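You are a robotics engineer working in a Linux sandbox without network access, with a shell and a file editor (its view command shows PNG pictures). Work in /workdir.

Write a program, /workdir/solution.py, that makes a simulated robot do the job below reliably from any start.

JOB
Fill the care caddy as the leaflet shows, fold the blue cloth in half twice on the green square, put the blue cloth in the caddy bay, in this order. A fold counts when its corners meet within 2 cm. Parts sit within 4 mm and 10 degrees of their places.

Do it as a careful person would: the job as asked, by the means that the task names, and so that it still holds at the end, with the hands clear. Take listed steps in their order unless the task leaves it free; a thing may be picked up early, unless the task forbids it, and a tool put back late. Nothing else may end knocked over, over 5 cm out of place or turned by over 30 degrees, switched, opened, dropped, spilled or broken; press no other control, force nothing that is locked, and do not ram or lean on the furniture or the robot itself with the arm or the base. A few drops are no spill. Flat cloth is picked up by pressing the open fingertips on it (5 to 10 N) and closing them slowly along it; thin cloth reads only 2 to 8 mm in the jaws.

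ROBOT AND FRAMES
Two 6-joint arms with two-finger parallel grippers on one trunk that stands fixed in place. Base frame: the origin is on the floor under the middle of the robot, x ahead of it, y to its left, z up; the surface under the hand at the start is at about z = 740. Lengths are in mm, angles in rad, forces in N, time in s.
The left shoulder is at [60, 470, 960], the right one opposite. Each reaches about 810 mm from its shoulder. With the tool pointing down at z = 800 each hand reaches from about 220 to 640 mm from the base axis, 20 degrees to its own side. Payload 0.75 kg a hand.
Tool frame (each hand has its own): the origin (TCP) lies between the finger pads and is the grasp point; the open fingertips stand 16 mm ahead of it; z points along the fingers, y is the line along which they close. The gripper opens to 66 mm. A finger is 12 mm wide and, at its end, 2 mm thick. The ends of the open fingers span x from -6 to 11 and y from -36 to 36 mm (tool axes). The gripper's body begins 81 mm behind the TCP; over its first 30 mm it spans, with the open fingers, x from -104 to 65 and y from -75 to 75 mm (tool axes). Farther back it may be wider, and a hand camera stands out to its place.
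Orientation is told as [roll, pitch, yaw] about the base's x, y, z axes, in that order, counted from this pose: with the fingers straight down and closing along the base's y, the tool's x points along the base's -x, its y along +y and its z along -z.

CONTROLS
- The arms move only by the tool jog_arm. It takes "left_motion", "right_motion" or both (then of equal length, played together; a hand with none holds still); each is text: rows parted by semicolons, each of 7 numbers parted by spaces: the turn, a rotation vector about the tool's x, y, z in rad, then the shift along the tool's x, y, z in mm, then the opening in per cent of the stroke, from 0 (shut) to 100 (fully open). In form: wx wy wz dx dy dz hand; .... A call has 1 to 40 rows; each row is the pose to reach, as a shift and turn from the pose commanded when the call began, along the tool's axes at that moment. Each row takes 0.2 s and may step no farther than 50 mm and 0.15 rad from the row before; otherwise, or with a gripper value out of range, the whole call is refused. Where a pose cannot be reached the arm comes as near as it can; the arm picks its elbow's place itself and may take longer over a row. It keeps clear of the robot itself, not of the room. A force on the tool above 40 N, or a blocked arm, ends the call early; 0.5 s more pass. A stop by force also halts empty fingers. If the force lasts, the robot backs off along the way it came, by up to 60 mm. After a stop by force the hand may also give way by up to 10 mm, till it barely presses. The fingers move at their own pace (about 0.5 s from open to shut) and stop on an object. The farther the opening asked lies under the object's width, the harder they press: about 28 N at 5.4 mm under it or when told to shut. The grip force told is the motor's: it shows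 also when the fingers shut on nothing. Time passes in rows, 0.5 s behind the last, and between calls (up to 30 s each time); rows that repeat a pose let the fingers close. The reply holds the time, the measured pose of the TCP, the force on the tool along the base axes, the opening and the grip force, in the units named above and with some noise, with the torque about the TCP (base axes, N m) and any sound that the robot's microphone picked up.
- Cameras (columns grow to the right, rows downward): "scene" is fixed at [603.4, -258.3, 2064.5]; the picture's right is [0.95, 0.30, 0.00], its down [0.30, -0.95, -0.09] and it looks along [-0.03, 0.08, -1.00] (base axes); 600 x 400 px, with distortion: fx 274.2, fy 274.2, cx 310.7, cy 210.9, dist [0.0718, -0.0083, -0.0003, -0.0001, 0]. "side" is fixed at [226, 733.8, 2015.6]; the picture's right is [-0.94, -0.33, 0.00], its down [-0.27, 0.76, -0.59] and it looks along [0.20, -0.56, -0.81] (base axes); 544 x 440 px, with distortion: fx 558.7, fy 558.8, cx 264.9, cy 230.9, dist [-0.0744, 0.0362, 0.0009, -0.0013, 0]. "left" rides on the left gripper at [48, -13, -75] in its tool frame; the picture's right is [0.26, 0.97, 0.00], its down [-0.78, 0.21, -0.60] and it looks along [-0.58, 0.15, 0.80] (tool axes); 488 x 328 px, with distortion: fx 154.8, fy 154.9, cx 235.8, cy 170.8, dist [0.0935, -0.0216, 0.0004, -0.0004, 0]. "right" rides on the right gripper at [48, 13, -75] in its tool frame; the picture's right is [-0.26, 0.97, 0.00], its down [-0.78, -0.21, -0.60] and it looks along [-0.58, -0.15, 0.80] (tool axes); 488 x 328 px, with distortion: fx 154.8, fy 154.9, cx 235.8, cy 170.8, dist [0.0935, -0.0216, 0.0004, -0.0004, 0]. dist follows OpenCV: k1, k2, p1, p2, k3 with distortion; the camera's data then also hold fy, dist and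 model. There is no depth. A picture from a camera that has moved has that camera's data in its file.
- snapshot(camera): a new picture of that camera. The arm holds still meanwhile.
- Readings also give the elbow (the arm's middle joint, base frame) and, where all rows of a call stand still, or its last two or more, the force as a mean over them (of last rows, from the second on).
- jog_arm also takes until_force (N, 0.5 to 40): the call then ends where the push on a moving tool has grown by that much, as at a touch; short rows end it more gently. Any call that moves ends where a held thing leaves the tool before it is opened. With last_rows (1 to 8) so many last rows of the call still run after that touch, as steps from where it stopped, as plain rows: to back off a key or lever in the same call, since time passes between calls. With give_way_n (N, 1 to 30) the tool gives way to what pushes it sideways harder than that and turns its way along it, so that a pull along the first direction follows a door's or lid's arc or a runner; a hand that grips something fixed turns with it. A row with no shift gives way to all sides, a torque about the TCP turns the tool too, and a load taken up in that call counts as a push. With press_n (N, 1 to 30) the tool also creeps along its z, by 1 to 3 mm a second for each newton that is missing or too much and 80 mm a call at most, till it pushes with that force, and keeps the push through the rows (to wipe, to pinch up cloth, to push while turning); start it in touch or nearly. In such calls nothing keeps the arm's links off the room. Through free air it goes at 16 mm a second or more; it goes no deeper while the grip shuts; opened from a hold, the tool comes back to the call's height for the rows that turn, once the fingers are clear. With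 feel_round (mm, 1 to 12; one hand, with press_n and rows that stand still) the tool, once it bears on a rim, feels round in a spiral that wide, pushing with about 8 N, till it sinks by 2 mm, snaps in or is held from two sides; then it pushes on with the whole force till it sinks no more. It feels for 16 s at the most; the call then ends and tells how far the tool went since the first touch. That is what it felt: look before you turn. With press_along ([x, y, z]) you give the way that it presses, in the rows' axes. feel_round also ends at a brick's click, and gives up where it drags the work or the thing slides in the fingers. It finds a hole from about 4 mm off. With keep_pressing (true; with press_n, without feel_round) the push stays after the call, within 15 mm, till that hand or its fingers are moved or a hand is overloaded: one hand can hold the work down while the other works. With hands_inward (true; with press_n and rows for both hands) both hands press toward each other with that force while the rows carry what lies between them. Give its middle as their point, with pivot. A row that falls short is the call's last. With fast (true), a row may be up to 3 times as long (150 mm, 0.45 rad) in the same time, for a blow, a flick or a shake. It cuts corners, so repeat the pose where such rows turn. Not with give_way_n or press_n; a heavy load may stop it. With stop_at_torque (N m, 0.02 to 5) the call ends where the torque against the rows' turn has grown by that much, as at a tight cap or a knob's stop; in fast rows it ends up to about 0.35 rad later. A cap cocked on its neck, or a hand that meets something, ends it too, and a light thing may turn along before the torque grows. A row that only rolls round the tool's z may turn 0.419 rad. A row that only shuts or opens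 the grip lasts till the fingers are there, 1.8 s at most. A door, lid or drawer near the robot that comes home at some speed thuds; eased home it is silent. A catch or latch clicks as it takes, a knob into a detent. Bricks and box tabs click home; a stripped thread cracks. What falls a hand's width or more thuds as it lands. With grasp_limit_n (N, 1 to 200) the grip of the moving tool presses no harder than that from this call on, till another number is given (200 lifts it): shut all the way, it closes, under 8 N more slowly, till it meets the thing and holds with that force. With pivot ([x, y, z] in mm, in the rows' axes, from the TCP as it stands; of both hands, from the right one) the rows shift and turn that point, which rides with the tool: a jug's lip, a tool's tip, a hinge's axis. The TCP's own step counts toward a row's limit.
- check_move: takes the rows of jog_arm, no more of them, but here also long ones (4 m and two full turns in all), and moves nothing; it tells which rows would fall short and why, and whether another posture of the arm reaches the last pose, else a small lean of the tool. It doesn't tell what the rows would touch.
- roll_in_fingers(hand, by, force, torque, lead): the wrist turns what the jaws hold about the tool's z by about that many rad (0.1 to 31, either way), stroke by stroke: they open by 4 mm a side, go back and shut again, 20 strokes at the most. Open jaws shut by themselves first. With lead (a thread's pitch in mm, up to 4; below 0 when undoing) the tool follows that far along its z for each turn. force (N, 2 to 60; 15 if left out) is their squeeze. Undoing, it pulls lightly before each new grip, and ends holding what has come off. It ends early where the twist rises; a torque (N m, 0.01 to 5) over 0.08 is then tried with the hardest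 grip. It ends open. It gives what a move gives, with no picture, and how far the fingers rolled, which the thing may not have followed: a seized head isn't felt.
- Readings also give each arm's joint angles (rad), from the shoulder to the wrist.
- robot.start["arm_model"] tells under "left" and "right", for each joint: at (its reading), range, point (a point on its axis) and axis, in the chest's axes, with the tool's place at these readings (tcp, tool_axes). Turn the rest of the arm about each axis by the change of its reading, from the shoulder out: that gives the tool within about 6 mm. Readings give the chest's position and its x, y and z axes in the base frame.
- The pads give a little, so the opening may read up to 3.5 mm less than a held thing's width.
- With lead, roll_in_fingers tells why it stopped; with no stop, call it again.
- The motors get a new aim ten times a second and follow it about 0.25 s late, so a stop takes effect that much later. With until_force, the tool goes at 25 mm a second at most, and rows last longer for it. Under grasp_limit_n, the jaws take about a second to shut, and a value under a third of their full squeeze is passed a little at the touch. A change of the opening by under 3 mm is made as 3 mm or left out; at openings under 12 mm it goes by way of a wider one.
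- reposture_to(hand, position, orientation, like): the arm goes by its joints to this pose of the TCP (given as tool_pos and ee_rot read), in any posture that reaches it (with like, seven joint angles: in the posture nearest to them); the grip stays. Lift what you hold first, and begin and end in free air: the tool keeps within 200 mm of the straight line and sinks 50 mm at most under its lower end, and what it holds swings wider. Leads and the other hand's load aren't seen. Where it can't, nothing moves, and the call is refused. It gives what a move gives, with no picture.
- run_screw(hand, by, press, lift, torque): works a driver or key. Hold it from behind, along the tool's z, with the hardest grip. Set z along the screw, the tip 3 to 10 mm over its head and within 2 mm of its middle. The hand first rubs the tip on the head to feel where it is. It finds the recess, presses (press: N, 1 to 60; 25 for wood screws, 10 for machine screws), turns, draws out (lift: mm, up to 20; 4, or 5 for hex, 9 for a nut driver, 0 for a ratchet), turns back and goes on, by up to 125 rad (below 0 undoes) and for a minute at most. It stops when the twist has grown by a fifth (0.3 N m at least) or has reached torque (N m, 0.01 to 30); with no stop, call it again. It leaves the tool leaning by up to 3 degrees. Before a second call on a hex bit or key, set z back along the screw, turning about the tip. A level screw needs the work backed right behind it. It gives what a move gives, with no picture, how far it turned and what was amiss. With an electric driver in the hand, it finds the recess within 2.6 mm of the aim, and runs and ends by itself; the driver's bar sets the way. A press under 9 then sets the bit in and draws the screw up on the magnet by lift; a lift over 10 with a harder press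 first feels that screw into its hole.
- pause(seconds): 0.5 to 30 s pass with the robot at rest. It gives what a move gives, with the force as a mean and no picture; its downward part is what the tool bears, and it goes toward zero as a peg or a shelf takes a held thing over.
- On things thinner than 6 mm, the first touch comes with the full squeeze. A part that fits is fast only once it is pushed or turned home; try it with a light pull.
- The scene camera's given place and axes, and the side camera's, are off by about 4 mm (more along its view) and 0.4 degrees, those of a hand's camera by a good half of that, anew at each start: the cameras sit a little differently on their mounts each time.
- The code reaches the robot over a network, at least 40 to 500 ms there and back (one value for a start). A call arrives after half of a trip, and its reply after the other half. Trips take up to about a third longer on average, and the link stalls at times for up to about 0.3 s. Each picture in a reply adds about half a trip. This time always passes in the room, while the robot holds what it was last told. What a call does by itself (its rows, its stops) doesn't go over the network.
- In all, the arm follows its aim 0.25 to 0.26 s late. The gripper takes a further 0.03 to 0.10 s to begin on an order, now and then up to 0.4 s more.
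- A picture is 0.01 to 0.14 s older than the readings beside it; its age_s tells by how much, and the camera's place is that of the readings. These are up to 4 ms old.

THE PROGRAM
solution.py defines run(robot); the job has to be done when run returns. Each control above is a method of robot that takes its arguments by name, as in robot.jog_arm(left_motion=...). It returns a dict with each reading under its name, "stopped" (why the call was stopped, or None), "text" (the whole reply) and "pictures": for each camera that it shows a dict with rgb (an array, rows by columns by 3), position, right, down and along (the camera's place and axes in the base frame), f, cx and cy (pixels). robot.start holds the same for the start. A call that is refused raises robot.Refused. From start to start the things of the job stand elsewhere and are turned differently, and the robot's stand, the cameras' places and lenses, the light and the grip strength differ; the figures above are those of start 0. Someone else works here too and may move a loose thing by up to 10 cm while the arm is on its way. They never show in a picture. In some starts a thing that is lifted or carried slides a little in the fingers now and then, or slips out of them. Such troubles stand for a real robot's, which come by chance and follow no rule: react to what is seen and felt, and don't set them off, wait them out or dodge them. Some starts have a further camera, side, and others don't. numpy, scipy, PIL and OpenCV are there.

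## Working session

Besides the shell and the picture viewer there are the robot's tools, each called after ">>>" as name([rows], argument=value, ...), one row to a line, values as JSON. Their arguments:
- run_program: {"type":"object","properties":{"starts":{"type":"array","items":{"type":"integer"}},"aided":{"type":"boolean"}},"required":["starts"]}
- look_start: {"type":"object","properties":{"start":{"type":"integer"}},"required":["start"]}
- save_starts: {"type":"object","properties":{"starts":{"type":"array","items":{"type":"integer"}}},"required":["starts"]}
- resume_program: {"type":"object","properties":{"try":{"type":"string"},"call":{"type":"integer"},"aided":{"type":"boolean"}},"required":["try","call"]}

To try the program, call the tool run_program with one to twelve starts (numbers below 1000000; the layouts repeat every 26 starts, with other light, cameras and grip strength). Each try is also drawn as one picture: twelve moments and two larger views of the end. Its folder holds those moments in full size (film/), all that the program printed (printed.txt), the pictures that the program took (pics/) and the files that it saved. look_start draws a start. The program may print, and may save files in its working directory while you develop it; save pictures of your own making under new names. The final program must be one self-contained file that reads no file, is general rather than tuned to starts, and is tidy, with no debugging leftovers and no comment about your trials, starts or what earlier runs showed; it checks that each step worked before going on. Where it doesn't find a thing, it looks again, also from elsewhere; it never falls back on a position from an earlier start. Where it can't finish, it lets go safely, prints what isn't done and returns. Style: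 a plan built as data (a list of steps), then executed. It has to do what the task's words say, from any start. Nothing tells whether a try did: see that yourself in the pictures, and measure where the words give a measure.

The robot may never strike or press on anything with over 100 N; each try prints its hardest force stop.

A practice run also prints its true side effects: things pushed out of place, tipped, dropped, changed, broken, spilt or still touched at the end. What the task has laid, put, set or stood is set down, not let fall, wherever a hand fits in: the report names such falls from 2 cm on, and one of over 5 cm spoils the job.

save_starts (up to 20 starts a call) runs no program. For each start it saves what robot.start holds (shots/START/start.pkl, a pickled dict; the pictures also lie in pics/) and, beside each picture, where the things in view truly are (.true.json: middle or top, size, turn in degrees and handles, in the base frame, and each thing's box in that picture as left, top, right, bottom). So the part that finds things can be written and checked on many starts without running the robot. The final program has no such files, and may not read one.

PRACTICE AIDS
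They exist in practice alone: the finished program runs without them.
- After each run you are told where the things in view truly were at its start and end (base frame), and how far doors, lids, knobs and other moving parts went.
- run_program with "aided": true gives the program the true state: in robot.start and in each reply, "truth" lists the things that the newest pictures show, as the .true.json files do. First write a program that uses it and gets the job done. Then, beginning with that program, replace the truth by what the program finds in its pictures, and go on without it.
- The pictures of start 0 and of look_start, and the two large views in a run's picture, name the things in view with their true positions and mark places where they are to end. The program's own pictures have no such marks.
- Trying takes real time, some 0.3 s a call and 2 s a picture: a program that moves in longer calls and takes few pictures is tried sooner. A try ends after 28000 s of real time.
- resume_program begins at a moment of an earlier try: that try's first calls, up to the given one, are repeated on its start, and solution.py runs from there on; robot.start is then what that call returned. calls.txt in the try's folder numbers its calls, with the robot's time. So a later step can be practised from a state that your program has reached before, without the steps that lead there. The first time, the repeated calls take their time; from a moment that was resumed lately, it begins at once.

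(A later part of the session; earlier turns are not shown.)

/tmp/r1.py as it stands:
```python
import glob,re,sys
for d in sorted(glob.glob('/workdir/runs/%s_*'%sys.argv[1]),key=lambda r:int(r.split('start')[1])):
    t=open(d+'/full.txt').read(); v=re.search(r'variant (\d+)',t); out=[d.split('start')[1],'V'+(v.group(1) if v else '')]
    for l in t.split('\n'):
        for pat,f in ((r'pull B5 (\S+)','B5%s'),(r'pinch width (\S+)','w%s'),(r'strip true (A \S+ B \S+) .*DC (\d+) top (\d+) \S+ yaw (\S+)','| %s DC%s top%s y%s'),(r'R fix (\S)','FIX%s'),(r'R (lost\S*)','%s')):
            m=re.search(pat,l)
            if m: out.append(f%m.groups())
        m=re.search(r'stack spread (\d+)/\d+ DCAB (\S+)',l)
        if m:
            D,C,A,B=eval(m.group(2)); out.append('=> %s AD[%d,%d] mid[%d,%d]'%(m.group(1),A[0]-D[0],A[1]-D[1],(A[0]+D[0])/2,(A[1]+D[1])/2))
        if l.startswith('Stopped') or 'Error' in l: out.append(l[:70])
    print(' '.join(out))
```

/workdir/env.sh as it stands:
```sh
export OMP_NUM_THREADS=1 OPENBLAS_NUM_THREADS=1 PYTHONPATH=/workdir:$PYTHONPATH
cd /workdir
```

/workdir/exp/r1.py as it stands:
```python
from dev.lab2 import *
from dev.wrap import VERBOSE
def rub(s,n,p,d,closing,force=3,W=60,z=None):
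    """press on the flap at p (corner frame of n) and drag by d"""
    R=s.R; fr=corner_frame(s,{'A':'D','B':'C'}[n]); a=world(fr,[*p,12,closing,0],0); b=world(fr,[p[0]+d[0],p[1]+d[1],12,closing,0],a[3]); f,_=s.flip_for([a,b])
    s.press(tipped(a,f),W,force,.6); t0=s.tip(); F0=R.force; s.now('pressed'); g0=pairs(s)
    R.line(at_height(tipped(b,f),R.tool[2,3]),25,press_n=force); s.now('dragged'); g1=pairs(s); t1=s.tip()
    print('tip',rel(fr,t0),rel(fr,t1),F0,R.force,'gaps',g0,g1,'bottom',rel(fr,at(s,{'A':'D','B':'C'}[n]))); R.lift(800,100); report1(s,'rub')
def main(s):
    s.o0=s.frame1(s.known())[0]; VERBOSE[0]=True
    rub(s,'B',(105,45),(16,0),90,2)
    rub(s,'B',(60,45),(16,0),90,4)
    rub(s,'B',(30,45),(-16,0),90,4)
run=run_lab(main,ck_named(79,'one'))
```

```bash
cd /workdir && . env.sh && for n in 107 108 109 110 111 112 113 114 115 116 117; do python /tmp/r1.py $n | grep -E "FIX" | sed -E 's/ DC[0-9]+//g; s/ y-?[0-9]+//g; s/ w[0-9.]+//g' | cut -c1-230 | sed "s/^/$n /"; done
```

```text
108 345 V1 | A [-4,15] B [9,-12] top18 FIXA | A [7,14] B [6,-9] top18 => 13 AD[-8,6] mid[8,5] => 37 AD[12,-4] mid[-28,-10]
108 346 V1 | A [-10,21] B [11,-17] top18 FIXA | A [5,6] B [3,-7] top19 => 26 AD[-20,-16] mid[0,-13] => 22 AD[4,-10] mid[-6,-13] => 26 AD[2,-8] mid[3,-16]
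108 371 V0 | A [10,7] B [-20,-6] top48 | A [19,11] B [-20,-6] top39 FIXB | A [11,18] B [-9,-12] top39 FIXA | A [-1,9] B [-12,-10] top41 => 21 AD[-12,9] mid[-8,-1] => 17 AD[-6,4] mid[-7,-2]
108 382 V0 | A [-3,6] B [-32,-4] top24 FIXB | A [-22,19] B [-16,-16] top19 FIXA | A [7,15] B [-24,-3] top25 FIXA | A [-5,6] B [-27,-1] top24 => 42 AD[-18,9] mid[-19,2] => 34 AD[-19,5] mid[-14,1] => 37 AD[-20,3] mid[-16,-1]
108 388 V0 | A [21,9] B [19,-4] top21 FIXA | A [10,29] B [19,-4] top21 | A [9,32] B [19,-3] top21 => 35 AD[8,18] mid[-20,-5] => 32 AD[4,16] mid[-18,-4] => 34 AD[10,11] mid[-17,-9]
116 163 V | A [2,14] B [19,-10] top20 FIXB | A [-2,25] B [28,-15] top18 FIXB | A [-7,32] B [12,1] top24 | A [-7,31] B [12,2] top23 FIXA | A [14,15] B [2,-2] top18 FIXA | A [16,1] B [1,-1] top19 => 29 AD[4,-12] mid[-15,-18] => 40 AD[11
116 169 V | A [-1,16] B [20,-12] top19 FIXB | A [-6,23] B [20,-14] top19 FIXA | A [12,14] B [7,-2] top17 FIXA | A [15,6] B [8,-1] top18 => 73 AD[8,-12] mid[-20,-62] => 58 AD[15,0] mid[0,-56] => 61 AD[16,-10] mid[4,-53] => 63 AD[13,-6]
116 946 V | A [24,10] B [8,-1] top40 FIXA | A [0,37] B [8,-1] top40 FIXA | A [19,63] B [8,-3] top34 FIXA | A [9,53] B [8,-3] top33 FIXA | A [24,35] B [8,-3] top30 => 69 AD[-39,-56] mid[3,-34] => 97 AD[2,-96] mid[13,-42] => 111 AD[14,-
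116 952 V | A [8,17] B [-3,1] top39 FIXA | A [20,11] B [-2,-2] top32 FIXA | A [12,19] B [-22,12] top24 FIXB | A [-4,26] B [0,-8] top24 FIXA | A [17,22] B [-10,3] top31 => 28 AD[-18,8] mid[1,-14] => 30 AD[-15,-10] mid[13,-12] Stopped, 
116 956 V | A [19,8] B [20,-6] top21 | A [19,8] B [19,-6] top21 FIXB | A [18,11] B [15,9] top23 FIXA | A [22,-2] B [18,9] top19 FIXA | A [22,-6] B [16,11] top18 | A [22,-5] B [15,12] top19 FIXA | A [21,-5] B [13,13] top18 => 16 AD[16,
```

```bash
cd /workdir && ls src && wc -l src/* && cat exp/q1.py && cat src/80_folding.py
```

```text
00_head.py
10_geometry.py
20_arm.py
25_gripper.py
30_picture.py
40_calibration.py
50_parts.py
55_bench.py
60_handling.py
65_filling.py
70_cloth_sight.py
75_cloth_moves.py
80_folding.py
90_plan.py
99_dev.py
    28 src/00_head.py
    97 src/10_geometry.py
   227 src/20_arm.py
    70 src/25_gripper.py
   186 src/30_picture.py
   260 src/40_calibration.py
   191 src/50_parts.py
   123 src/55_bench.py
   139 src/60_handling.py
   196 src/65_filling.py
   226 src/70_cloth_sight.py
   176 src/75_cloth_moves.py
   307 src/80_folding.py
    87 src/90_plan.py
    18 src/99_dev.py
  2331 total
from dev.full import *
def nudge(b,d,lead,opening,points):
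    bay=bay_frame(b); diagonal=bearing(bay[:3,0]); stack=Stack.of(points,diagonal); twist=diagonal-bearing(stack.frame[:3,0])
    centre=on_table(points.mean(0)); goal=apply(bay,[(d-BAY_HALF)*2**.5,0,0])
    ends=centre+lead*stack.frame[:3,0],goal+lead*bay[:3,0]
    ways={arm:slide_poses(arm,*ends,twist,30,b.blocks(hollow=True)) for arm in b.arms}
    arm=min(filter(ways.get,ways),key=lambda o:ways[o][0]+15*(o is not b.busy))
    print('  R nudge',d,arm.name,'lean',ways[arm][0],js((goal-centre)[:2]),'twist %.0f'%twist,js(stack.sides))
    slide(b,arm,*ways[arm][1],opening)
def see(b):
    bay=bay_frame(b); pictures=overview(b,b.busy,bay[:3,3],apply(bay,[-90,0,0])); points=cloth_points(pictures,bay[:3,3],260,14)
    lib.NOTE(b,'stack'); T=b.robot.truth; c=np.array(T['blue cloth']['own_corners'])[S['order']]
    print('  R walls',js(c[:,:2]-np.array(T['caddy bay']['top'][:2])+90),'caddy',js(np.array(T['caddy bay']['top'][:2])+offset(b)[:2]-bay[:2,3]))
    return points
def main(robot):
    CHECKPOINT=lib.CHECKPOINT; b=Bench(robot); b.calibrate(); CHECKPOINT(b,'calibrated')
    v=(start_number()//26)%2; print('  R variant',v)
    for step in (fold_once,fold_again,stow):
        try: step(b)
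        except (Flaw,Trouble) as e: print('  R',e)
    points=see(b)
    for d in (68,60,52):
        nudge(b,d,*((0,60),(-20,30))[v],points); points=see(b)
run=logged(main)
# ---------------------------------------------------------------- folding the cloth and stowing it

# The left far corner is drawn across the cloth, which turns the right one over too; then it is lifted
# again to let the flap fall smooth, and laid on the left near corner.
ACROSS_CLOTH = [(137, 145, 50, 155, 0), (-10, 132, 58, 165, 0), (-4, 80, 113, 190, 0), (2, 20, 24, 220, 0), (112, 88, 152, 210, 0)]
DESCENT = [(30, 50, 100, 217, 0), (12, 30, 45, 222, 8), (14, 20, 14, 225, 25)]
FIRST_FOLD = Stroke(135, (-10, 34), 2, ACROSS_CLOTH + DESCENT, 151, aside=7)
SECOND_FOLD = Stroke(135, (-16, 44), 4, [(210, 60, 90, 145, 0), (130, 110, 100, 165, 0), (50, 100, 80, 195, 0),
                                         (35, 50, 60, 215, 0), (21.5, 22.5, 22, 225, 15)], tipping=6)
LAYING_BACK = [(36, 38, 55, 45, 0), (22, 23, 25, 45, -12), (23, 22, 14, 45, -25)]
AIMS = np.array([(5, 5), (2, 1)])  # where the upper corners should lie on the lower ones; the second fold draws them out a little
LEEWAY = np.array([24, 21.5])     # the gaps up to which they are left as they are, since the second fold closes them further


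def overview(bench, arm, *targets, height=TRAVEL + 75):
    return [picture for target in targets
            for picture in bench.view(arm, on_table(target), 5, height=height, sight=(0.2, 0, -1), gazes=(8,))]


def peek(bench, frame):
    """A close picture of a corner, taken from outside along its diagonal."""
    inward = unit(frame[:3, 0] + frame[:3, 1])
    for distance in (70, 55, 40, 25, 10):
        tool = tool_pose(on_table(frame[:3, 3] - distance * inward, 28 + FINGERTIP), bearing(inward), 0, 10)
        if clearance(apply(tool, HAND_POINTS), ROBOT_BLOCKS) > -10:
            break
    with contextlib.suppress(Trouble):
        hover(bench, bench.right, tool, STROKE, 0)
    return bench.right.look()


def folding_place(bench):
    """The place on the green square where the right arm reaches all corners of the open cloth."""
    x, y = bench.square[:2, 3]
    x = max(x - 142, 475)
    return on_table([x, min(y + 130, bench.right.shoulder[1] - 3 * (x - 475))])


def see_open_cloth(bench):
    """Find the open cloth, looking first where it was last."""
    def look_at(spot):
        return open_cloth(overview(bench, bench.right, *on_table(spot) + [(-60, 0, 0), (10, 0, 0)], height=TRAVEL + 150), grid)

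    x, y = bench.square[:2, 3]
    grid = table_grid((x - 420, x + 340), (y - 340, y + 680), 4.0, TABLE)
    spots = [(x - 50, y + 350), folding_place(bench), (x, y - 120), (x + 90, y + 100)]
    for spot in [bench.cloth.middle, *spots] if bench.cloth else spots:
        cloth = look_at(spot)
        if cloth and norm(cloth.middle - on_table(spot)) > 50:
            cloth = look_at(cloth.middle)
        if cloth:
            bench.cloth = cloth
            NOTE(bench, "open")  #dev
            return cloth
    raise Trouble("the open cloth is not to be seen")


def free_from_leaflet(bench):
    """If the leaflet's foot stands on the open cloth, ease it back, so that it is not dragged along."""
    for _ in range(2):
        foot = see_open_cloth(bench).notch
        if foot is None or bench.leaflet.distance(foot) > 10 or apply(inverse(bench.caddy), foot)[1] > -CADDY_HALF[1] - 40:
            return
        print("  R notch", foot)  #dev
        pin_and_push(bench, foot + bench.caddy[:3, :3] @ [-14, 15, 0], bearing(bench.caddy[:3, 0]))


def spread_on_square(bench, goal):
    """Slide the open cloth to this place on the green square."""
    free_from_leaflet(bench)
    for patience in (1, 1, 1, 1.3, 1.7, 2.5):
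        middle, yaw = bench.cloth.middle, bearing(np.sum(bench.cloth.upper - bench.cloth.lower, 0))
        way = goal - middle
        in_reach = norm((bench.cloth.upper[LEFT] - bench.right.shoulder)[:2]) < 592
        if np.all(np.abs([*way[:2], yaw]) < patience * np.array([12, 25, 6])) and in_reach:
            return
        lead = yaw + 90 * round((bearing(way if norm(way) > 12 else level(-90)) - yaw) / 90)
        slide_upright(bench, middle + 100 * level(lead), goal + 100 * level(lead - yaw), lead + 90, -yaw)
        bench.cloth = Cloth(bench.cloth.lower + way, bench.cloth.upper + way)
        see_open_cloth(bench)
    raise Trouble("the cloth does not slide to its place on the green square")


def follower(cloth, side):
    """A function that tells from a picture where an upper corner is to go.

    That is its lower one, which slides a little; but the place stays behind where the crease draws that along.
    """
    def track(picture):
        frame = cloth.frame(side)
        tip = outermost(picture, frame)
        if tip is not None:
            cloth.lower[1 - side] += 0.7 * frame[:3, 1] * ((tip - frame[:3, 3]) @ frame[:3, 1])
            cloth.lower[side] = tip
            sightings.append(tip)
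            cloth.doubts = np.roll([3.0, 7.0], side)
        NOTE(CURRENT[0], "track %d" % (tip is not None), side, frame)  #dev
        drawn = max((sightings[0] - sightings[-1]) @ frame[:3, 0] - 2, 0) if sightings else 0
        return cloth.frame(side) @ pose([min(1.2 * drawn, 18), -min(0.5 * drawn, 7), 0])

    cloth.doubts, sightings = (9.0, 9.0), []
    return track


def carry_down(hold, frame, stances, track):
    """Carry a corner through its last stances and lay it down, sighting its place anew at each."""
    for stance in stances:
        if not hold.carry(frame, [stance]):
            return release(hold.arm)
        frame = track(hold.arm.look())
    hold.lay_down(frame, stances[-1])


def lay_flap(bench):
    """Carry the far half over onto the near half; False if the pinch caught nothing."""
    def far_corner(picture):
        guess = pose(cloth.upper[LEFT], frame[:3, :3] * [-1, 1, 1])
        seen, share = fit_corner(guess, [picture], 70, 4)
        print("   far corner %.2f" % share, (seen - guess)[:3, 3])  #dev
        return seen[:3, 3] if share > 0.4 else outermost(picture, guess)

    cloth, frame = bench.cloth, bench.cloth.frame(LEFT)
    CURRENT[0] = bench  #dev
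    hold = pinch(bench, FIRST_FOLD, cloth.upper[LEFT], frame, far_corner)
    if not hold:
        return False
    track = follower(cloth, LEFT)
    hold.carry(frame, ACROSS_CLOTH)
    picture = hold.arm.look()
    frame = track(picture)
    surplus = np.clip(CLOTH / 2 - crease_depth(picture, cloth.frame(LEFT)), 0, 10)
    print("  R depth %.0f" % crease_depth(picture, cloth.frame(LEFT)))  #dev
    carry_down(hold, frame, np.array(DESCENT) + [surplus, 0, 0, 0, 0], track)
    return True


def see_strip(bench, handled=None):
    """Find the four corners of the cloth that is folded once."""
    cloth, choices = bench.cloth, {}
    middle = apply(cloth.frame(RIGHT), [CLOTH / 4, CLOTH / 2, 0])
    depths, centre = crease_of(cloth_points(overview(bench, bench.right, middle), middle, 220, 8), cloth.frame(RIGHT))
    for side in (LEFT, RIGHT):
        picture = peek(bench, cloth.frame(side))
        choices[side] = corner_choices(picture, cloth.frame(side), 12 if side == handled else 30)
    bench.cloth = folded_strip(cloth, (choices[LEFT], choices[RIGHT]), depths, centre)
    bench.cloth.tip = outermost(picture, bench.cloth.frame(RIGHT))
    NOTE(bench, "strip", depths)  #dev


def misfit(cloth, side):
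    """How far an upper corner is from where it should lie, towards the crease and towards the other side."""
    return cloth.gap(side) - AIMS[side]


def correction(cloth, side):
    """The stroke that takes an upper corner beyond its place, as it springs back, and then onto it."""
    miss = misfit(cloth, side)
    end = AIMS[side] + 19 + np.clip(0.35 * miss, -7, 4 * (side == RIGHT))
    beyond = end - np.clip(0.7 * miss, 0, 12) * (miss[0] > 0)
    height = 55 if miss[0] > 14 else 22
    stances = [(*(end + 0.7 * miss + 4), height, 45, 0), (*beyond, 0.5 * height + 7, 45, -12), (*end, 14, 45, -25)]
    return Stroke(45, (-10, 34), 2 if min(cloth.gap(side)) < -15 else 0.7, stances)


def even_up(bench):
    """Move the upper corners until they lie near the lower ones; tells whether they then do."""
    for tries_left in range(4, -1, -1):
        keep_on_square(bench)
        excess = [norm(bench.cloth.gap(side)) for side in (LEFT, RIGHT)] - LEEWAY
        side = int(np.argmax(excess))
        if excess[side] < 0 or not tries_left:
            return excess[side] < 0
        print("  R fix", "AB"[side], np.round(correction(bench.cloth, side).stances[1][:3]))  #dev
        cloth, stroke = bench.cloth, correction(bench.cloth, side)
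        hold = pinch(bench, stroke, cloth.upper[side], cloth.frame(side))
        if hold:
            carry_down(hold, cloth.frame(side), stroke.stances, follower(cloth, side))
        bench.cloth.skew += 3.5 if side == LEFT else -4.5
        see_strip(bench, side)


def keep_on_square(bench):
    """Slide the strip back if it has come too near to the square's near or left edge."""
    cloth = bench.cloth
    corners = np.vstack([cloth.lower, cloth.upper]) - bench.square[:3, 3]
    over = np.array([-SQUARE_HALF - corners[:, 0].min(), corners[:, 1].max() - SQUARE_HALF, 0])
    if over[:2].max() > 0:
        start, shift = apply(cloth.frame(RIGHT), [80, CLOTH / 2, 0]), np.maximum(over + 25, 0) * [1, -1, 0]
        slide_upright(bench, start, start + shift, bearing(cloth.frame(RIGHT)[:3, 1]), 0)
        cloth.lower, cloth.doubts = cloth.lower + shift, (8.0, 8.0)
        print("  R slid", shift)  #dev
        see_strip(bench)


def fold_once(bench):
    """Fold the far half of the cloth onto the near half."""
    for _ in range(4):
        spread_on_square(bench, folding_place(bench))
        if lay_flap(bench):
            break
    else:
        raise Trouble("the fingers do not catch the cloth's corner")
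    see_strip(bench)
    CHECKPOINT(bench, "one")  #dev
    if not even_up(bench):
        raise Flaw("the corners do not meet")


def see_stack(bench, around, diagonal):
    bench.stack = Stack.of(cloth_points(overview(bench, bench.right, around), around, 220, 8), diagonal)
    print("   stack", bench.stack.frame[:2, 3], "%.0f" % bearing(bench.stack.frame[:3, 0]), bench.stack.sides, "%.2f" % bench.stack.fullness)  #dev
    NOTE(bench, "stack")  #dev


def fold_again(bench):
    """Fold the left half of the strip onto the right half."""
    def track(picture):
        tip = None if cloth.tip is None else outermost(picture, pose(cloth.tip, place[:3, :3]))
        if tip is not None:
            place[:2, 3] += (tip - cloth.tip)[:2]
            cloth.tip = tip
        NOTE(bench, "place %d" % (tip is not None), place)  #dev
        return place

    for _ in range(4):
        cloth = bench.cloth
        CURRENT[0] = bench  #dev
        ends = (cloth.lower + cloth.upper) / 2
        along = flat(ends[LEFT] - ends[RIGHT])
        place = pose(on_table(ends[RIGHT]), np.c_[along, np.cross(along, UP), UP])
        inward = place[:3, :3] @ level(SECOND_FOLD.closing)
        outset = max(abs((cloth.upper - cloth.lower)[LEFT] @ inward) / 2 - 4, 0)
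        place = place @ pose(-outset * level(45))
        hold = pinch(bench, SECOND_FOLD, ends[LEFT] - outset * inward, place)
        if hold:
            hold.carry(place, SECOND_FOLD.stances[:1])
            left_behind = outermost(hold.arm.look(), cloth.frame(LEFT) @ pose([10, 10, 0]))
            if left_behind is None:
                hold.carry(place, SECOND_FOLD.stances[1:-1])
                carry_down(hold, track(hold.arm.look()), SECOND_FOLD.stances[-1:], track)
                break
            print("  R lost")  #dev
            cloth.lower[LEFT] = left_behind
            carry_down(hold, cloth.frame(LEFT), LAYING_BACK, follower(cloth, LEFT))
        see_strip(bench)
    else:
        raise Trouble("the fingers do not hold both layers of the cloth")
    see_stack(bench, apply(place, [70, 70, 0]), bearing(along) - 45)
    if not bench.stack.tidy:
        raise Flaw("the folded cloth is not square")


def bay_frame(bench):
    """The middle of the bay, at the table's height; its x is the diagonal along which the cloth comes in."""
    return flat_pose(*apply(bench.caddy, BAY_CENTRE)[:2], np.radians(bearing(bench.caddy[:3, 0]) + 45))


def drag_stroke(bench):
    """The stroke that draws the stack by its folded corner over the bay's wall, as far in as the arm reaches."""
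    arm, stack, bay = bench.right, bench.stack, bay_frame(bench)
    back = bearing(bay[:3, 0]) + 180

    def lean_for(point):
        leans = range(12, 41, 2)
        return next((lean for lean in leans if arm.slack(stance_pose([*apply(bay, point), back, lean], False)) > 3), None)

    end = next(reach for reach in range(55, -200, -5) if lean_for((reach, 0, 20)))
    start, closing = apply(inverse(bay), stack.folded_corner), bearing(-stack.frame[:3, 0]) - back + 180
    points = [(-250, -46, 45), (-190, -21, 53), (min(end - 45, -40), 0, 53), (end - 20, 0, 41), (end, 0, 20)]
    leans = np.maximum.accumulate([lean_for(point) or 40 for point in points])
    lifted = (*(start + 20 * level(closing) + 45 * UP), closing, 0)
    return Stroke(closing, (-15, 47), 6, [lifted] + [(*point, 180, lean) for point, lean in zip(points, leans)], speed=90)


def stow(bench):
    """Draw the folded cloth into the bay and slide it on until none of it shows beyond the rim."""
    arm, bay = bench.right, bay_frame(bench)
    middle, diagonal = bay[:3, 3], bearing(bay[:3, 0])
    for _ in range(3):
        stroke = drag_stroke(bench)
        hold = pinch(bench, stroke, bench.stack.folded_corner, bay)
        if hold:
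            hold.carry(bay, stroke.stances)
            hold.lay_down(bay, stroke.stances[-1])
            break
        see_stack(bench, bench.stack.frame[:3, 3], bearing(bench.stack.frame[:3, 0]))
    CHECKPOINT(bench, "dragged")  #dev
    for _ in range(6):
        pictures = overview(bench, arm, middle, apply(bay, [-90, 0, 0]))
        stack = Stack.of(cloth_points(pictures, middle, 260, 14), diagonal)
        way, twist = middle - stack.frame[:3, 3], diagonal - bearing(stack.frame[:3, 0])
        outline = apply(inverse(bench.caddy), cloth_points(pictures, middle, 260, DECK - TABLE)) - BAY_CENTRE
        print("   stack", way, "%.0f" % twist, stack.sides, np.sort(np.abs(outline[:, :2]).max(1))[[-1, -5, -20]])  #dev
        NOTE(bench, "stack")  #dev
        if np.sum(np.abs(outline[:, :2]).max(1) > BAY_HALF + 2) < 5 and norm(way) < 22:
            return
        for lead in min(10 + norm(way) / 2, 40) - np.arange(0, 61, 12):
            ends = apply(stack.frame, [lead, 0, 0]), apply(bay, [lead, 0, 0])
            ways = {arm: slide_poses(arm, *ends, twist, 30, bench.blocks(hollow=True)) for arm in bench.arms}
            if any(ways.values()):
                break
        else:
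            break
        arm = min(filter(ways.get, ways), key=lambda option: ways[option][0] + 15 * (option is not arm))
        print("   shove", arm.name, ways[arm][0], way, twist)  #dev
        slide(bench, arm, *ways[arm][1])
    raise Trouble("the cloth does not lie within the bay")
```

```bash
cd /workdir && cat src/75_cloth_moves.py src/90_plan.py src/99_dev.py && sed -n 150,226p src/70_cloth_sight.py && cat dev/full.py
```

```text
# ---------------------------------------------------------------- taking hold of the cloth
# A stance is x, y, z of the fingertips, the bearing of the line on which they close, and by how much
# the tool's back leans towards that bearing (degrees).

TIP = np.array([2.0, 0.0, FINGERTIP])
PINCH_FORCE, SLIDE_FORCE = 7, 5
THINNEST = 0.8                    # the least opening that pinched cloth shows


def stance_pose(stance, flipped):
    x, y, z, closing, lean = stance
    axes = turn(level(closing + 90) * np.radians(lean)) @ tool_pose((0, 0, 0), closing + 90, 0, 180 * flipped)[:3, :3]
    return pose([x, y, z] - axes @ TIP, axes)


def way_through(stances, flipped):
    """The tool's poses, from 0 to 1, on straight lines from stance to stance."""
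    stances = np.array(stances)
    marks = np.cumsum([0] + [max(norm(step[:3]), 1.5 * norm(step[3:]), 1) for step in np.diff(stances, axis=0)])
    return lambda share: stance_pose([np.interp(share * marks[-1], marks, column) for column in stances.T], flipped)


def better_flip(arm, stances):
    """Which way round the hand goes through these stances with more room in its joints."""
    def room(flipped):
        tools = list(map(way_through(stances, flipped), np.linspace(0, 1, 41)))
        joints = np.array([arm.joints_for(tool) for tool in tools])
        return min(*map(arm.slack, tools), 30) - np.abs(joints[:, 5]).max() - 1000 * (np.abs(np.diff(joints, axis=0)).max() > 1.2)
    return max((False, True), key=room)


def downward(tool):
    return list(-tool[2, :3].round(4))


def hover(bench, arm, tool, opening, height=50.0):
    """Bring the hand over a pose, high enough on its way to clear the cloth."""
    bench.use(arm)
    arm.opening = opening
    travel(arm, shifted(tool, height * UP), bench.blocks() + [Block(bench.square, (SQUARE_HALF, SQUARE_HALF, 36))])


def bear_down(arm, tool, force, **options):
    """From just above, set the open fingertips on the cloth and press."""
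    arm.line(tool, 90)
    arm.settle(tool, TIP, (2.5, 0.45), 3)
    arm.set_opening(arm.opening, max(8, round((apply(tool, TIP)[2] - TABLE) / 2)), press_n=force, **options)


def sweep_shut(arm, inward, opening, tipping):
    """Close the pressed fingers while the inner one stays where it is; tells the opening that is left.

    Meanwhile the tool tips outward by so many degrees, which keeps the outer finger down on the table.
    """
    def swept(share):
        tip = pose(apply(arm.command, TIP))
        tipped = tip @ pose((0, 0, 0), turn(np.cross(inward, UP) * np.radians(tipping) * share ** 2)) @ inverse(tip) @ arm.command
        return arm.backward(shifted(tipped, inward * 0.575 * opening * min(share + 0.1, 1)))

    shares = np.arange(1, 11) / 10
    for _ in range(3):
        if arm.jog(list(map(swept, shares)), opening * (1 - shares), press_n=PINCH_FORCE):
            break
        arm.opening = opening = arm.width
        arm.set_opening(opening, 4, press_n=PINCH_FORCE)
    return arm.width


def release(arm):
    arm.set_opening(30)
    arm.line(shifted(arm.tool, -60 * arm.tool[:3, 2]), 80)


@dataclass
class Stroke:
    """How a corner is pinched and carried; its stances are told in the frame of the place that it goes to."""
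    closing: float                # the direction from the outer finger to the inner one
    fingers: tuple                # how far inside the corner they are set down
    tilt: float                   # lowers the outer finger, so that it meets the table
    stances: list
    speed: float = 110.0
    aside: float = 0.0            # how far beside the corner's diagonal it is pinched, so that it always curls the same way
    tipping: float = 0.0          # by how much the tilt grows while the fingers close


def stances_from(start, frame, stances):
    """A stance in the base frame, and those that follow it, which are told in another frame."""
    way = [np.array(start)]
    for *point, closing, lean in stances:
        way.append(np.r_[apply(frame, point), wound_near(bearing(frame[:3, :3] @ level(closing)), way[-1][3]), lean])
    return way


@dataclass
class Hold:
    """A hand with a corner of the cloth between its fingers."""
    arm: Arm
    flipped: bool
    stance: np.ndarray
    speed: float

    def carry(self, frame, stances):
        leg = stances_from(self.stance, frame, stances)
        way, self.stance = way_through(leg, self.flipped), leg[-1]
        return self.arm.free_move(lambda share: self.arm.joints_for(way(share)), self.speed)

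    def lay_down(self, frame, stance):
        """Bring the corner exactly to a stance close by and let go of it."""
        self.arm.settle(stance_pose(stances_from(self.stance, frame, [stance])[-1], self.flipped), TIP, (2, 3), 2)
        release(self.arm)


def pinch(bench, stroke, corner, frame, sight=None):
    """Take hold of a corner for a stroke; None if the pinch caught nothing.

    The inner finger pins the cloth while the outer one sweeps the corner up against it.
    sight(picture) tells the corner's place from close by.
    """
    def pinch_pose():
        middle = corner + np.mean(stroke.fingers) * inward + stroke.aside * frame[:3, :3] @ level(stroke.closing + 90)
        return stance_pose([*on_table(middle, 8 + stroke.tilt), *attitude], flipped)

    arm, inward, opening = bench.right, frame[:3, :3] @ level(stroke.closing), stroke.fingers[1] - stroke.fingers[0]
    attitude = bearing(inward), -stroke.tilt
    flipped = better_flip(arm, stances_from([*on_table(corner + stroke.fingers[1] * inward, 3), *attitude], frame, stroke.stances))
    hover(bench, arm, pinch_pose(), opening)
    corner = sight(arm.look()) if sight else corner
    if corner is None:
        return None
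    bear_down(arm, pinch_pose(), PINCH_FORCE)
    width = sweep_shut(arm, inward, opening, stroke.tipping)
    print("   pinch width", arm.width)  #dev
    if width > THINNEST:
        return Hold(arm, flipped, np.r_[apply(arm.tool, TIP), attitude] - [0, 0, 0, 0, stroke.tipping], stroke.speed)
    release(arm)
    return None


def slide_poses(arm, start, end, twist, height, blocks):
    """The most upright poses in which two level fingertips press at start and, turned by twist, at end."""
    for lean, swing in itertools.product(range(0, 55, 3), (0, -20, 20, -40, 40, -65, 65, -90, 90)):
        heading = arm.heading_to((start + end) / 2) + swing
        tools = [tool_pose(on_table(point, height), heading + share * twist, lean) @ pose(-TIP)
                 for point, share in ((start, -0.5), (end, 0.5))]
        if all(arm.slack(shifted(tool, -10 * UP)) > 3 and clearance(apply(tool, hand_points(60)), blocks) > 8 for tool in tools):
            return lean, tools
    return None


def slide(bench, arm, first, last, opening=60):
    """Press the open fingertips on the cloth at one pose and push it along to another."""
    hover(bench, arm, first, opening)
    bear_down(arm, first, SLIDE_FORCE, press_along=downward(first))
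    arm.line(at_height(last, arm.tool[2, 3]), 60, press_n=SLIDE_FORCE, press_along=downward(last))
    arm.lift(arm.tool[2, 3] + 50, 100)


def slide_upright(bench, start, end, closing, twist):
    stances = [np.r_[on_table(start, 9), closing, 0], np.r_[on_table(end, 9), closing + twist, 0]]
    flipped = better_flip(bench.right, stances)
    slide(bench, bench.right, *(stance_pose(stance, flipped) for stance in stances))


def pin_and_push(bench, point, heading):
    """Pin the cloth at a point with one fingertip while the other one, as they open, pushes what stands beyond it."""
    arm, stance = bench.right, np.r_[on_table(point, 10), heading, -22]
    tool = stance_pose(stance, better_flip(arm, [stance, stance + np.r_[30 * level(heading), 0, 0]]))
    outward = tool[:3, 1] * np.sign(tool[2, 1])
    hover(bench, arm, tool, 4)
    bear_down(arm, tool, PINCH_FORCE, press_along=downward(tool))
    openings = np.linspace(4, STROKE, 13)[1:]
    arm.jog([arm.backward(shifted(arm.command, outward * (opening - 4) / 2)) for opening in openings], openings,
            press_n=PINCH_FORCE, press_along=downward(tool))
    arm.lift(arm.tool[2, 3] + 50, 100)


# ---------------------------------------------------------------- the plan

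def uncover(bench, goal):
    """Slide the cloth off what it may hide, once nothing stands on it or in its way."""
    for _ in range(8):
        see_open_cloth(bench)
        cloth = bench.cloth
        room = [Block(flat_pose(*(cloth.middle + share * (goal - cloth.middle))[:2],
                                (1 - share) * np.radians(bearing(cloth.frame(LEFT)[:3, 0]))), (CLOTH / 2, CLOTH / 2, 200))
                for share in np.linspace(0, 1, 5)]
        hindrances = [part for part in bench.loose() if part.pose is not None and clearance(part.middle(), room) < part.radius + 12]
        if not hindrances:
            return spread_on_square(bench, goal)
        move = next(filter(None, (move_aside(bench, part, room) for part in hindrances)), None)
        if move is None:
            break
        try:
            make_move(bench, move)
        except Trouble as trouble:
            print(f"looking again, since {trouble}")
            bench.survey(move.part)
    raise Trouble("the cloth cannot be cleared")


def bring_home(bench, name):
    """Bring one part to its place in the caddy."""
    part, retreats = bench.parts[name], [0, 120, 240]
    for _ in range(12):
        try:
            if part.pose is None:
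                bench.survey(part)
                REPORT(bench)  #dev
            if part.pose is None and retreats and not part.mishaps:
                uncover(bench, folding_place(bench) - retreats.pop(0) * level(90))
                continue
            if part.pose is None:
                raise Trouble(f"the {name} is not to be seen")
            move = next_move(bench, part)
            print("  move", move.part.name, move.arm.name, "cost %.0f" % move.cost, move.goal[:3, 3], "tilt %.0f" % np.degrees(np.arccos(min(1, -move.place[2, 2]))))  #dev
            make_move(bench, move)
            if part.home:
                return
        except Trouble as trouble:
            print(f"looking again, since {trouble}")
            part.pose = None
    raise Trouble(f"the {name} could not be brought to its place")


PLAN = [
    ("find the caddy and the green square", Bench.calibrate, ()),
    ("put the grease tub in its pocket", bring_home, ("tub",)),
    ("press the lid on the tub", bring_home, ("lid",)),
    ("put the oil bottle in its pocket", bring_home, ("bottle",)),
    ("press the cap on the bottle", bring_home, ("cap",)),
    ("put the red brush in the red ring", bring_home, ("red",)),
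    ("put the yellow brush in the yellow ring", bring_home, ("yellow",)),
    ("put the purple brush in the purple ring", bring_home, ("purple",)),
    ("fold the cloth in half on the green square", fold_once, ()),
    ("fold the cloth in half again", fold_again, ()),
    ("put the cloth in the bay", stow, ()),
]


def withdraw(bench):
    """Open the hands and take them clear."""
    for arm in bench.arms:
        if arm.opening < 30:
            arm.set_opening(STROKE, 2)
        if arm is bench.busy:
            park(arm)


def run(robot):
    bench, undone = Bench(robot), [words for words, _, _ in PLAN]
    try:
        for words, step, arguments in PLAN:
            try:
                step(bench, *arguments)
                undone.remove(words)
            except Flaw as flaw:
                print(f"going on, although {flaw}")
            CHECKPOINT(bench, words)  #dev
    except (Trouble, robot.Refused) as trouble:
        print(f"stopping, since {trouble}")
    finally:
        print("Not done: " + "; ".join(undone) if undone else "All steps are done.")
        withdraw(bench)


CURRENT = [None]
def NOTE(*args): pass
def CHECKPOINT(*args): pass
def REPORT(*args): pass
from scipy.optimize import least_squares
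class _P:
    def rays(self, pixels):
        flat = (np.asarray(pixels, float).reshape(-1, 2) - self.centre) / self.focal
        flat = cv2.undistortPointsIter(flat[:, None], np.eye(3), self.dist, None, None, (3, 30, 1e-9))[:, 0]
        return unit(np.c_[flat, np.ones(len(flat))] @ self.camera[:3, :3].T)

    def on_plane(self, pixels, z):
        rays = self.rays(pixels)
        return self.eye + rays * (z - self.eye[2]) / np.minimum(rays[:, 2:], -1e-3)

Picture.rays,Picture.on_plane=_P.rays,_P.on_plane
    outline, line = corner_map(picture, corner, inward)
    depth = INWARD - outline[:, None]
    cost = np.where(depth < -1, 3.0, np.where(depth < 2.7, -0.25, -line)) * np.exp(-0.5 * (ACROSS / 45) ** 2)[:, None]
    (first, first_columns), (last, last_columns) = cheapest_edges(cost), cheapest_edges(cost[::-1])
    tips = first + last[::-1] - cost + 0.5 * (ACROSS[:, None] ** 2 + INWARD ** 2) / doubt ** 2

    places = np.reshape(np.meshgrid(*[np.arange(-24, 25, 1.5)] * 2), (2, -1)).T
    slants, run = np.arange(-15, 16, 3.0), ACROSS - places[:, 0, None, None]
    miss = (places[:, 1, None, None] + np.abs(run) * np.tan(np.radians(45 + slants))[:, None] - outline) / (1.2 + 0.036 * np.abs(run))
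    misfit = np.array([run < 0, run >= 0]) * miss ** 2 / (1 + miss ** 2) * np.exp(-0.5 * (ACROSS / 21) ** 2)
    protrusion, shortfall = 2.25 * np.sum(misfit * (miss < 0), -1) + 0.5 * (slants / 7) ** 2, 0.5 * misfit * (miss > 0)

    uppers, costs = [], []
    for row, column in sorted(np.argwhere(tips == ndimage.minimum_filter(tips, (7, 13))), key=lambda cell: tips[tuple(cell)])[:6]:
        edge = INWARD[first_columns(row, column) + last_columns(len(ACROSS) - 1 - row, column)[-2::-1]]
        uppers.append((ACROSS[row], INWARD[column] - 1.5))
        costs.append(tips[row, column] + np.min(protrusion + shortfall @ np.clip((edge - outline - 2) / 2, 0, 1), -1).sum(0))
    return corner + (places + (0, 1)) @ axes, corner + np.array(uppers) @ axes, np.array(costs)


def crease_of(points, frame):
    """How far the strip reaches along its right corner's x at seven places from left to right, and the y of its middle there."""
    local = apply(inverse(frame), points)
    places = np.linspace(CLOTH - 25, 25, 7)
    depths = np.array([local[np.abs(local[:, 1] - place) < 3, 0].max(initial=0) for place in places])
    band = local[np.abs(local[:, 0] - np.interp(-local[:, 1], -places, depths) + 20) < 6, 1]
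    return depths, (band.min() + band.max()) / 2 if len(band) else CLOTH / 2


def crease_depth(picture, frame):
    """How far from the near edge the middle of the crease lies, seen past the lifted flap; frame is the left near corner's."""
    depths, places = np.meshgrid(np.arange(110.0, 175), (160, 180, 200))
    seen = cloth_evidence([picture], apply(frame, np.stack([depths, places, np.full(depths.shape, 8)], -1)))
    edges = depths[:, :-1][(seen[:, :-1] > 0) & (seen[:, 1:] < 0)]
    return np.median(edges) if len(edges) else CLOTH / 2


def folded_strip(cloth, choices, depths, middle):
    """The cloth, folded once, that best agrees with the choices for its corners, with its crease and with what was expected."""
    back, sides = inverse(cloth.frame(RIGHT)), []
    for expected, doubt, (lowers, uppers, costs), depth in zip(apply(back, cloth.lower), cloth.doubts, choices, depths[[0, -1]]):
        x, y = (apply(back, lowers) - expected)[:, :2].T
        costs = costs + unlikely((2 * depth - x - expected[0] - apply(back, uppers)[:, :1] - 272) / 7)
        sides.append((x, y, costs.min(0) + 1.5 * unlikely(np.hypot(x, y) / doubt), costs.argmin(0)))
    (left_x, left_y, left_cost), (right_x, right_y, right_cost) = np.array(sides[LEFT][:3])[..., None], sides[RIGHT][:3]
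    skew = middle - (norm(cloth.lower[LEFT] - cloth.lower[RIGHT]) + left_y + right_y) / 2 + 0.4 * (left_x - right_x)
    total = left_cost + right_cost + unlikely((skew - cloth.skew) / 4) + unlikely((left_y - right_y) / 4)
    best = np.unravel_index(total.argmin(), total.shape)
    return Cloth(np.array([choices[side][0][best[side]] for side in (LEFT, RIGHT)]),
                 np.array([choices[side][1][sides[side][3][best[side]]] for side in (LEFT, RIGHT)]), (skew[best] + cloth.skew) / 2)


@dataclass
class Stack:
    """The cloth folded twice, by its outline: x of its frame runs from the loose corners to the folded one."""
    frame: np.ndarray
    sides: np.ndarray
    fullness: float
    folded_corner: np.ndarray

    @staticmethod
    def of(points, diagonal):
        """The stack that these points show, its diagonal having about that bearing."""
        if len(points) < 1000:
            raise Trouble("the folded cloth is not where it was")
        middle, sides, angle = cv2.minAreaRect(np.float32(points[:, :2]))
        frame = flat_pose(*middle, np.radians(wound_near(angle + 45, diagonal, 90)))
        along = apply(inverse(frame), points)[:, 0]
        tip = points[along > along.max() - 10].mean(0)
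        tip += frame[:3, 0] * (along.max() - apply(inverse(frame), tip)[0])
        return Stack(frame, np.array(sides), 4 * len(points) / np.prod(sides), on_table(tip))

    @property
    def tidy(self):
        return self.sides.max() < 180 and self.sides.min() > 110 and self.fullness > 0.75


"""Hooks that log the finished program's estimates against the truth (aided runs only)."""
from dev.view import *
import lib,pickle,os,glob
from dev.fold import enh,ri
from dev.filllib import errors,final,NAMES
lib.DEBUG=lambda *a:None
S=dict(order=None,shots=[])
def offset(b): return (b.square[:3,3]-b.robot.truth['green square']['top'])*[1,1,0]
def corners(b): return np.array(b.robot.truth['blue cloth']['own_corners'])+offset(b)
def true_cloth(b):
    c=corners(b)[S['order']]; return Cloth(c[:2].copy(),c[2:].copy())
def js(a): return str(ri(a)).replace(' ','')
def note(b,tag,*more):
    if 'blue cloth' not in b.robot.truth: return
    c=corners(b); k=b.cloth; t=b.robot.truth['blue cloth']
    if tag.startswith('open'):
        S['order']=[int(np.argmin(np.linalg.norm(c-q,axis=1))) for q in np.vstack([k.lower,k.upper])]
        print('  R',tag,'err',js((np.vstack([k.lower,k.upper])-c[S['order']])[:,:2]),'top',t['top_z']-TABLE)
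    elif tag=='strip':
        T=true_cloth(b); print('  R strip true A',js(T.gap(0)),'B',js(T.gap(1)),'seen',js(k.gap(0)),js(k.gap(1)),'err',js((np.vstack([k.upper,k.lower])-np.vstack([T.upper,T.lower]))[:,:2]),'DC %.0f top %.0f'%(norm(T.lower[0]-T.lower[1]),t['top_z']-TABLE),js(more[0]),'yaw %.0f'%bearing(T.frame(1)[:3,0]))
    elif tag.startswith('track'):
        T=true_cloth(b); print('  r',tag,'prior',js((more[1][:3,3]-T.lower[more[0]])[:2]),'err',js((k.lower-T.lower)[:,:2]),'gap',js(T.gap(more[0])),'top %.0f'%(t['top_z']-TABLE))
    elif tag.startswith('place'):
        T=true_cloth(b); print('  r',tag,'err',js(apply(inverse(more[0]),(T.lower[1]+T.upper[1])/2)[:2]*-1),'in hand AD',js(([T.upper[0],T.lower[0]]-apply(b.right.tool,TIP))@more[0][:3,:3]))
    elif tag=='stack':
        d=c[:,None]-c[None]; o=c[S['order']]; bay=lib.bay_frame(b)[:3,3]
        print('  R stack spread %.0f/%.0f'%(np.linalg.norm(d[...,:2],axis=2).max(),np.linalg.norm(d,axis=2).max()),'DCAB',js(o-on_table(o[[1,3]].mean(0))),'top %.0f open %s'%(t['top_z']-TABLE,t['lies_open']),'from bay',js((np.mean(t['corners'],0)+offset(b)-bay)[:2]))
lib.NOTE=note
def checkpoint(b,name):
    pickle.dump(S['order'],open('order.pkl','wb')); b.robot.checkpoint((b,S['order']),name)
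lib.CHECKPOINT=checkpoint
lib.REPORT=lambda b: b.robot.truth and print('  survey',errors(b))
_look=Arm.look
def look(arm):
    p=_look(arm); t=arm.robot.truth.get('blue cloth'); S['shots'].append((len(arm.robot.log)+arm.robot.base,p,t)); return p
Arm.look=look
def start_number(): return int(os.getcwd().split('start')[-1])
def restore(robot,run,name,which=-1):
    import re
    d=f'/workdir/runs/{run:03d}_start{start_number()}'; n=[int(m) for m in re.findall(rf'== checkpoint (\d+) .*{name}',open(d+'/full.txt').read())][which]
    b,S['order']=robot.restore(f'{d}/ck_{n:04d}.pkl'); b.robot=b.left.robot=b.right.robot=robot; return b
def logged(f):
    def run(robot):
        try: f(robot)
        finally:
            for _,p,_ in S['shots']: p.rgb=None
            pickle.dump((S['shots'],S['order']),open('looks.pkl','wb'))
    return run
def looks(run):
    shots,order=pickle.load(open(f'/workdir/runs/{run}/looks.pkl','rb'))
    for _,p,_ in shots: p.update()
    return shots,order
def results(pattern,also=()):
    for l in sorted(glob.glob('/workdir/runs/'+pattern),key=lambda r:int(r.split('_start')[1])):
        print('==',l.split('_start')[1]); print('\n'.join(t.strip()[2*t.startswith('  R'):] for t in open(l+'/full.txt') if t.startswith(('  R',*also)) or 'Error' in t or 'Refused' in t or 'Trouble' in t or t.startswith(('Stopped','looking','the '))))
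```

```bash
cd /workdir && . ./env.sh; python /tmp/r1.py 129 | head -150
```

```text
1513 V0 w2.0 | A [-7,9] B [-9,-7] DC281 top19 y-1 w2.5 => 27 AD[-27,3] mid[3,4] w7.4 => 24 AD[-14,0] mid[1,4] => 21 AD[-14,-4] mid[3,4] => 21 AD[-14,-4] mid[3,4] => 18 AD[-12,-2] mid[4,5] => 16 AD[-8,-1] mid[6,4] => 11 AD[0,-1] mid[4,5]
1515 V0 w2.2 | A [2,8] B [-4,-6] DC279 top18 y-1 w2.5 => 11 AD[-8,6] mid[0,3] w6.2 => 12 AD[-8,2] mid[6,7] => 14 AD[-5,5] mid[8,6] => 14 AD[-5,5] mid[8,6] => 12 AD[-4,6] mid[8,6] => 10 AD[-4,3] mid[7,4] => 6 AD[0,-1] mid[4,3]
1516 V0 w1.6 | A [20,9] B [19,-1] DC282 top21 y8 | A [20,8] B [19,-1] DC282 top21 y8 w3.1 => 23 AD[10,-9] mid[-9,-7] w4.4 => 30 AD[12,-10] mid[-16,-5] => 29 AD[13,-11] mid[-12,0] => 27 AD[8,-16] mid[-11,4] => 27 AD[8,-16] mid[-11,4] => 24 AD[6,-10] mid[-11,3] => 18 AD[3,-4] mid[-8,2] => 20 AD[3,-3] mid[-9,1]
1532 V0 w1.8 | A [23,2] B [-13,6] DC281 top39 y0 w6.7 => 15 AD[7,-7] mid[-3,2] w3.7 => 37 AD[26,1] mid[-13,0] => 34 AD[23,-19] mid[-12,5] => 34 AD[22,-20] mid[-12,6] => 34 AD[22,-20] mid[-12,6] => 30 AD[12,-25] mid[-8,8] => 25 AD[7,-20] mid[-4,10] => 26 AD[9,-20] mid[-4,10]
1539 V1 w2.2 | A [-2,7] B [-1,-7] DC280 top19 y-2 w4.5 => 13 AD[-9,8] mid[5,-2] w7.0 => 17 AD[-1,4] mid[3,-2] => 14 AD[-8,4] mid[2,-2] => 14 AD[-8,4] mid[2,-2] => 13 AD[-8,4] mid[2,-2] => 12 AD[-12,0] mid[2,-4] => 8 AD[-8,-1] mid[0,-2]
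1541 V1 w1.9 | A [-12,11] B [-9,-9] DC281 top18 y-3 w2.2 => 14 AD[-12,6] mid[0,-3] w6.0 => 21 AD[-18,-4] mid[3,-9] => 20 AD[-15,2] mid[2,-7] => 20 AD[-12,2] mid[2,-7] => 18 AD[-14,3] mid[2,-6] => 18 AD[-14,3] mid[2,-6] => 19 AD[-9,4] mid[3,-6] => 17 AD[-4,8] mid[6,-4] => 12 AD[-1,7] mid[2,-2]
1542 V1 w2.1 | A [4,12] B [2,-4] DC281 top27 y-0 w2.9 => 21 AD[-18,10] mid[11,6] w9.5 => 21 AD[-12,12] mid[6,-4] => 18 AD[-10,15] mid[4,-1] => 18 AD[-10,15] mid[4,-1] => 14 AD[-6,13] mid[3,0] => 15 AD[-7,13] mid[3,0] => 14 AD[-6,13] mid[1,0]
1558 V1 w1.8 | A [14,-1] B [0,4] DC281 top18 y7 w4.1 => 15 AD[12,-6] mid[2,9] w6.7 => 22 AD[22,-4] mid[-4,8] => 23 AD[20,-11] mid[-3,10] => 23 AD[20,-11] mid[-3,10] => 23 AD[18,-13] mid[-3,10] => 19 AD[16,-12] mid[0,10] => 15 AD[12,-8] mid[-2,4]
1565 V0 w1.9 | A [10,6] B [9,-4] DC280 top18 y3 w2.5 => 13 AD[-6,0] mid[-7,-4] w4.3 => 16 AD[0,-2] mid[-14,-1] => 20 AD[2,-5] mid[-14,-2] => 20 AD[2,-5] mid[-14,-2] => 20 AD[3,-5] mid[-13,-1] => 21 AD[6,-4] mid[-13,0] => 23 AD[10,2] mid[-13,-1]
1567 V0 w1.7 | A [20,7] B [19,-5] DC280 top21 y7 | A [19,8] B [20,-4] DC281 top21 y7 w3.0 => 19 AD[10,-2] mid[1,5] w4.0 => 23 AD[14,-6] mid[-5,2] => 24 AD[14,-6] mid[-5,4] => 24 AD[14,-6] mid[-5,4] => 25 AD[16,-7] mid[-6,4] => 23 AD[19,-6] mid[-2,3] => 23 AD[18,-4] mid[-5,2]
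```

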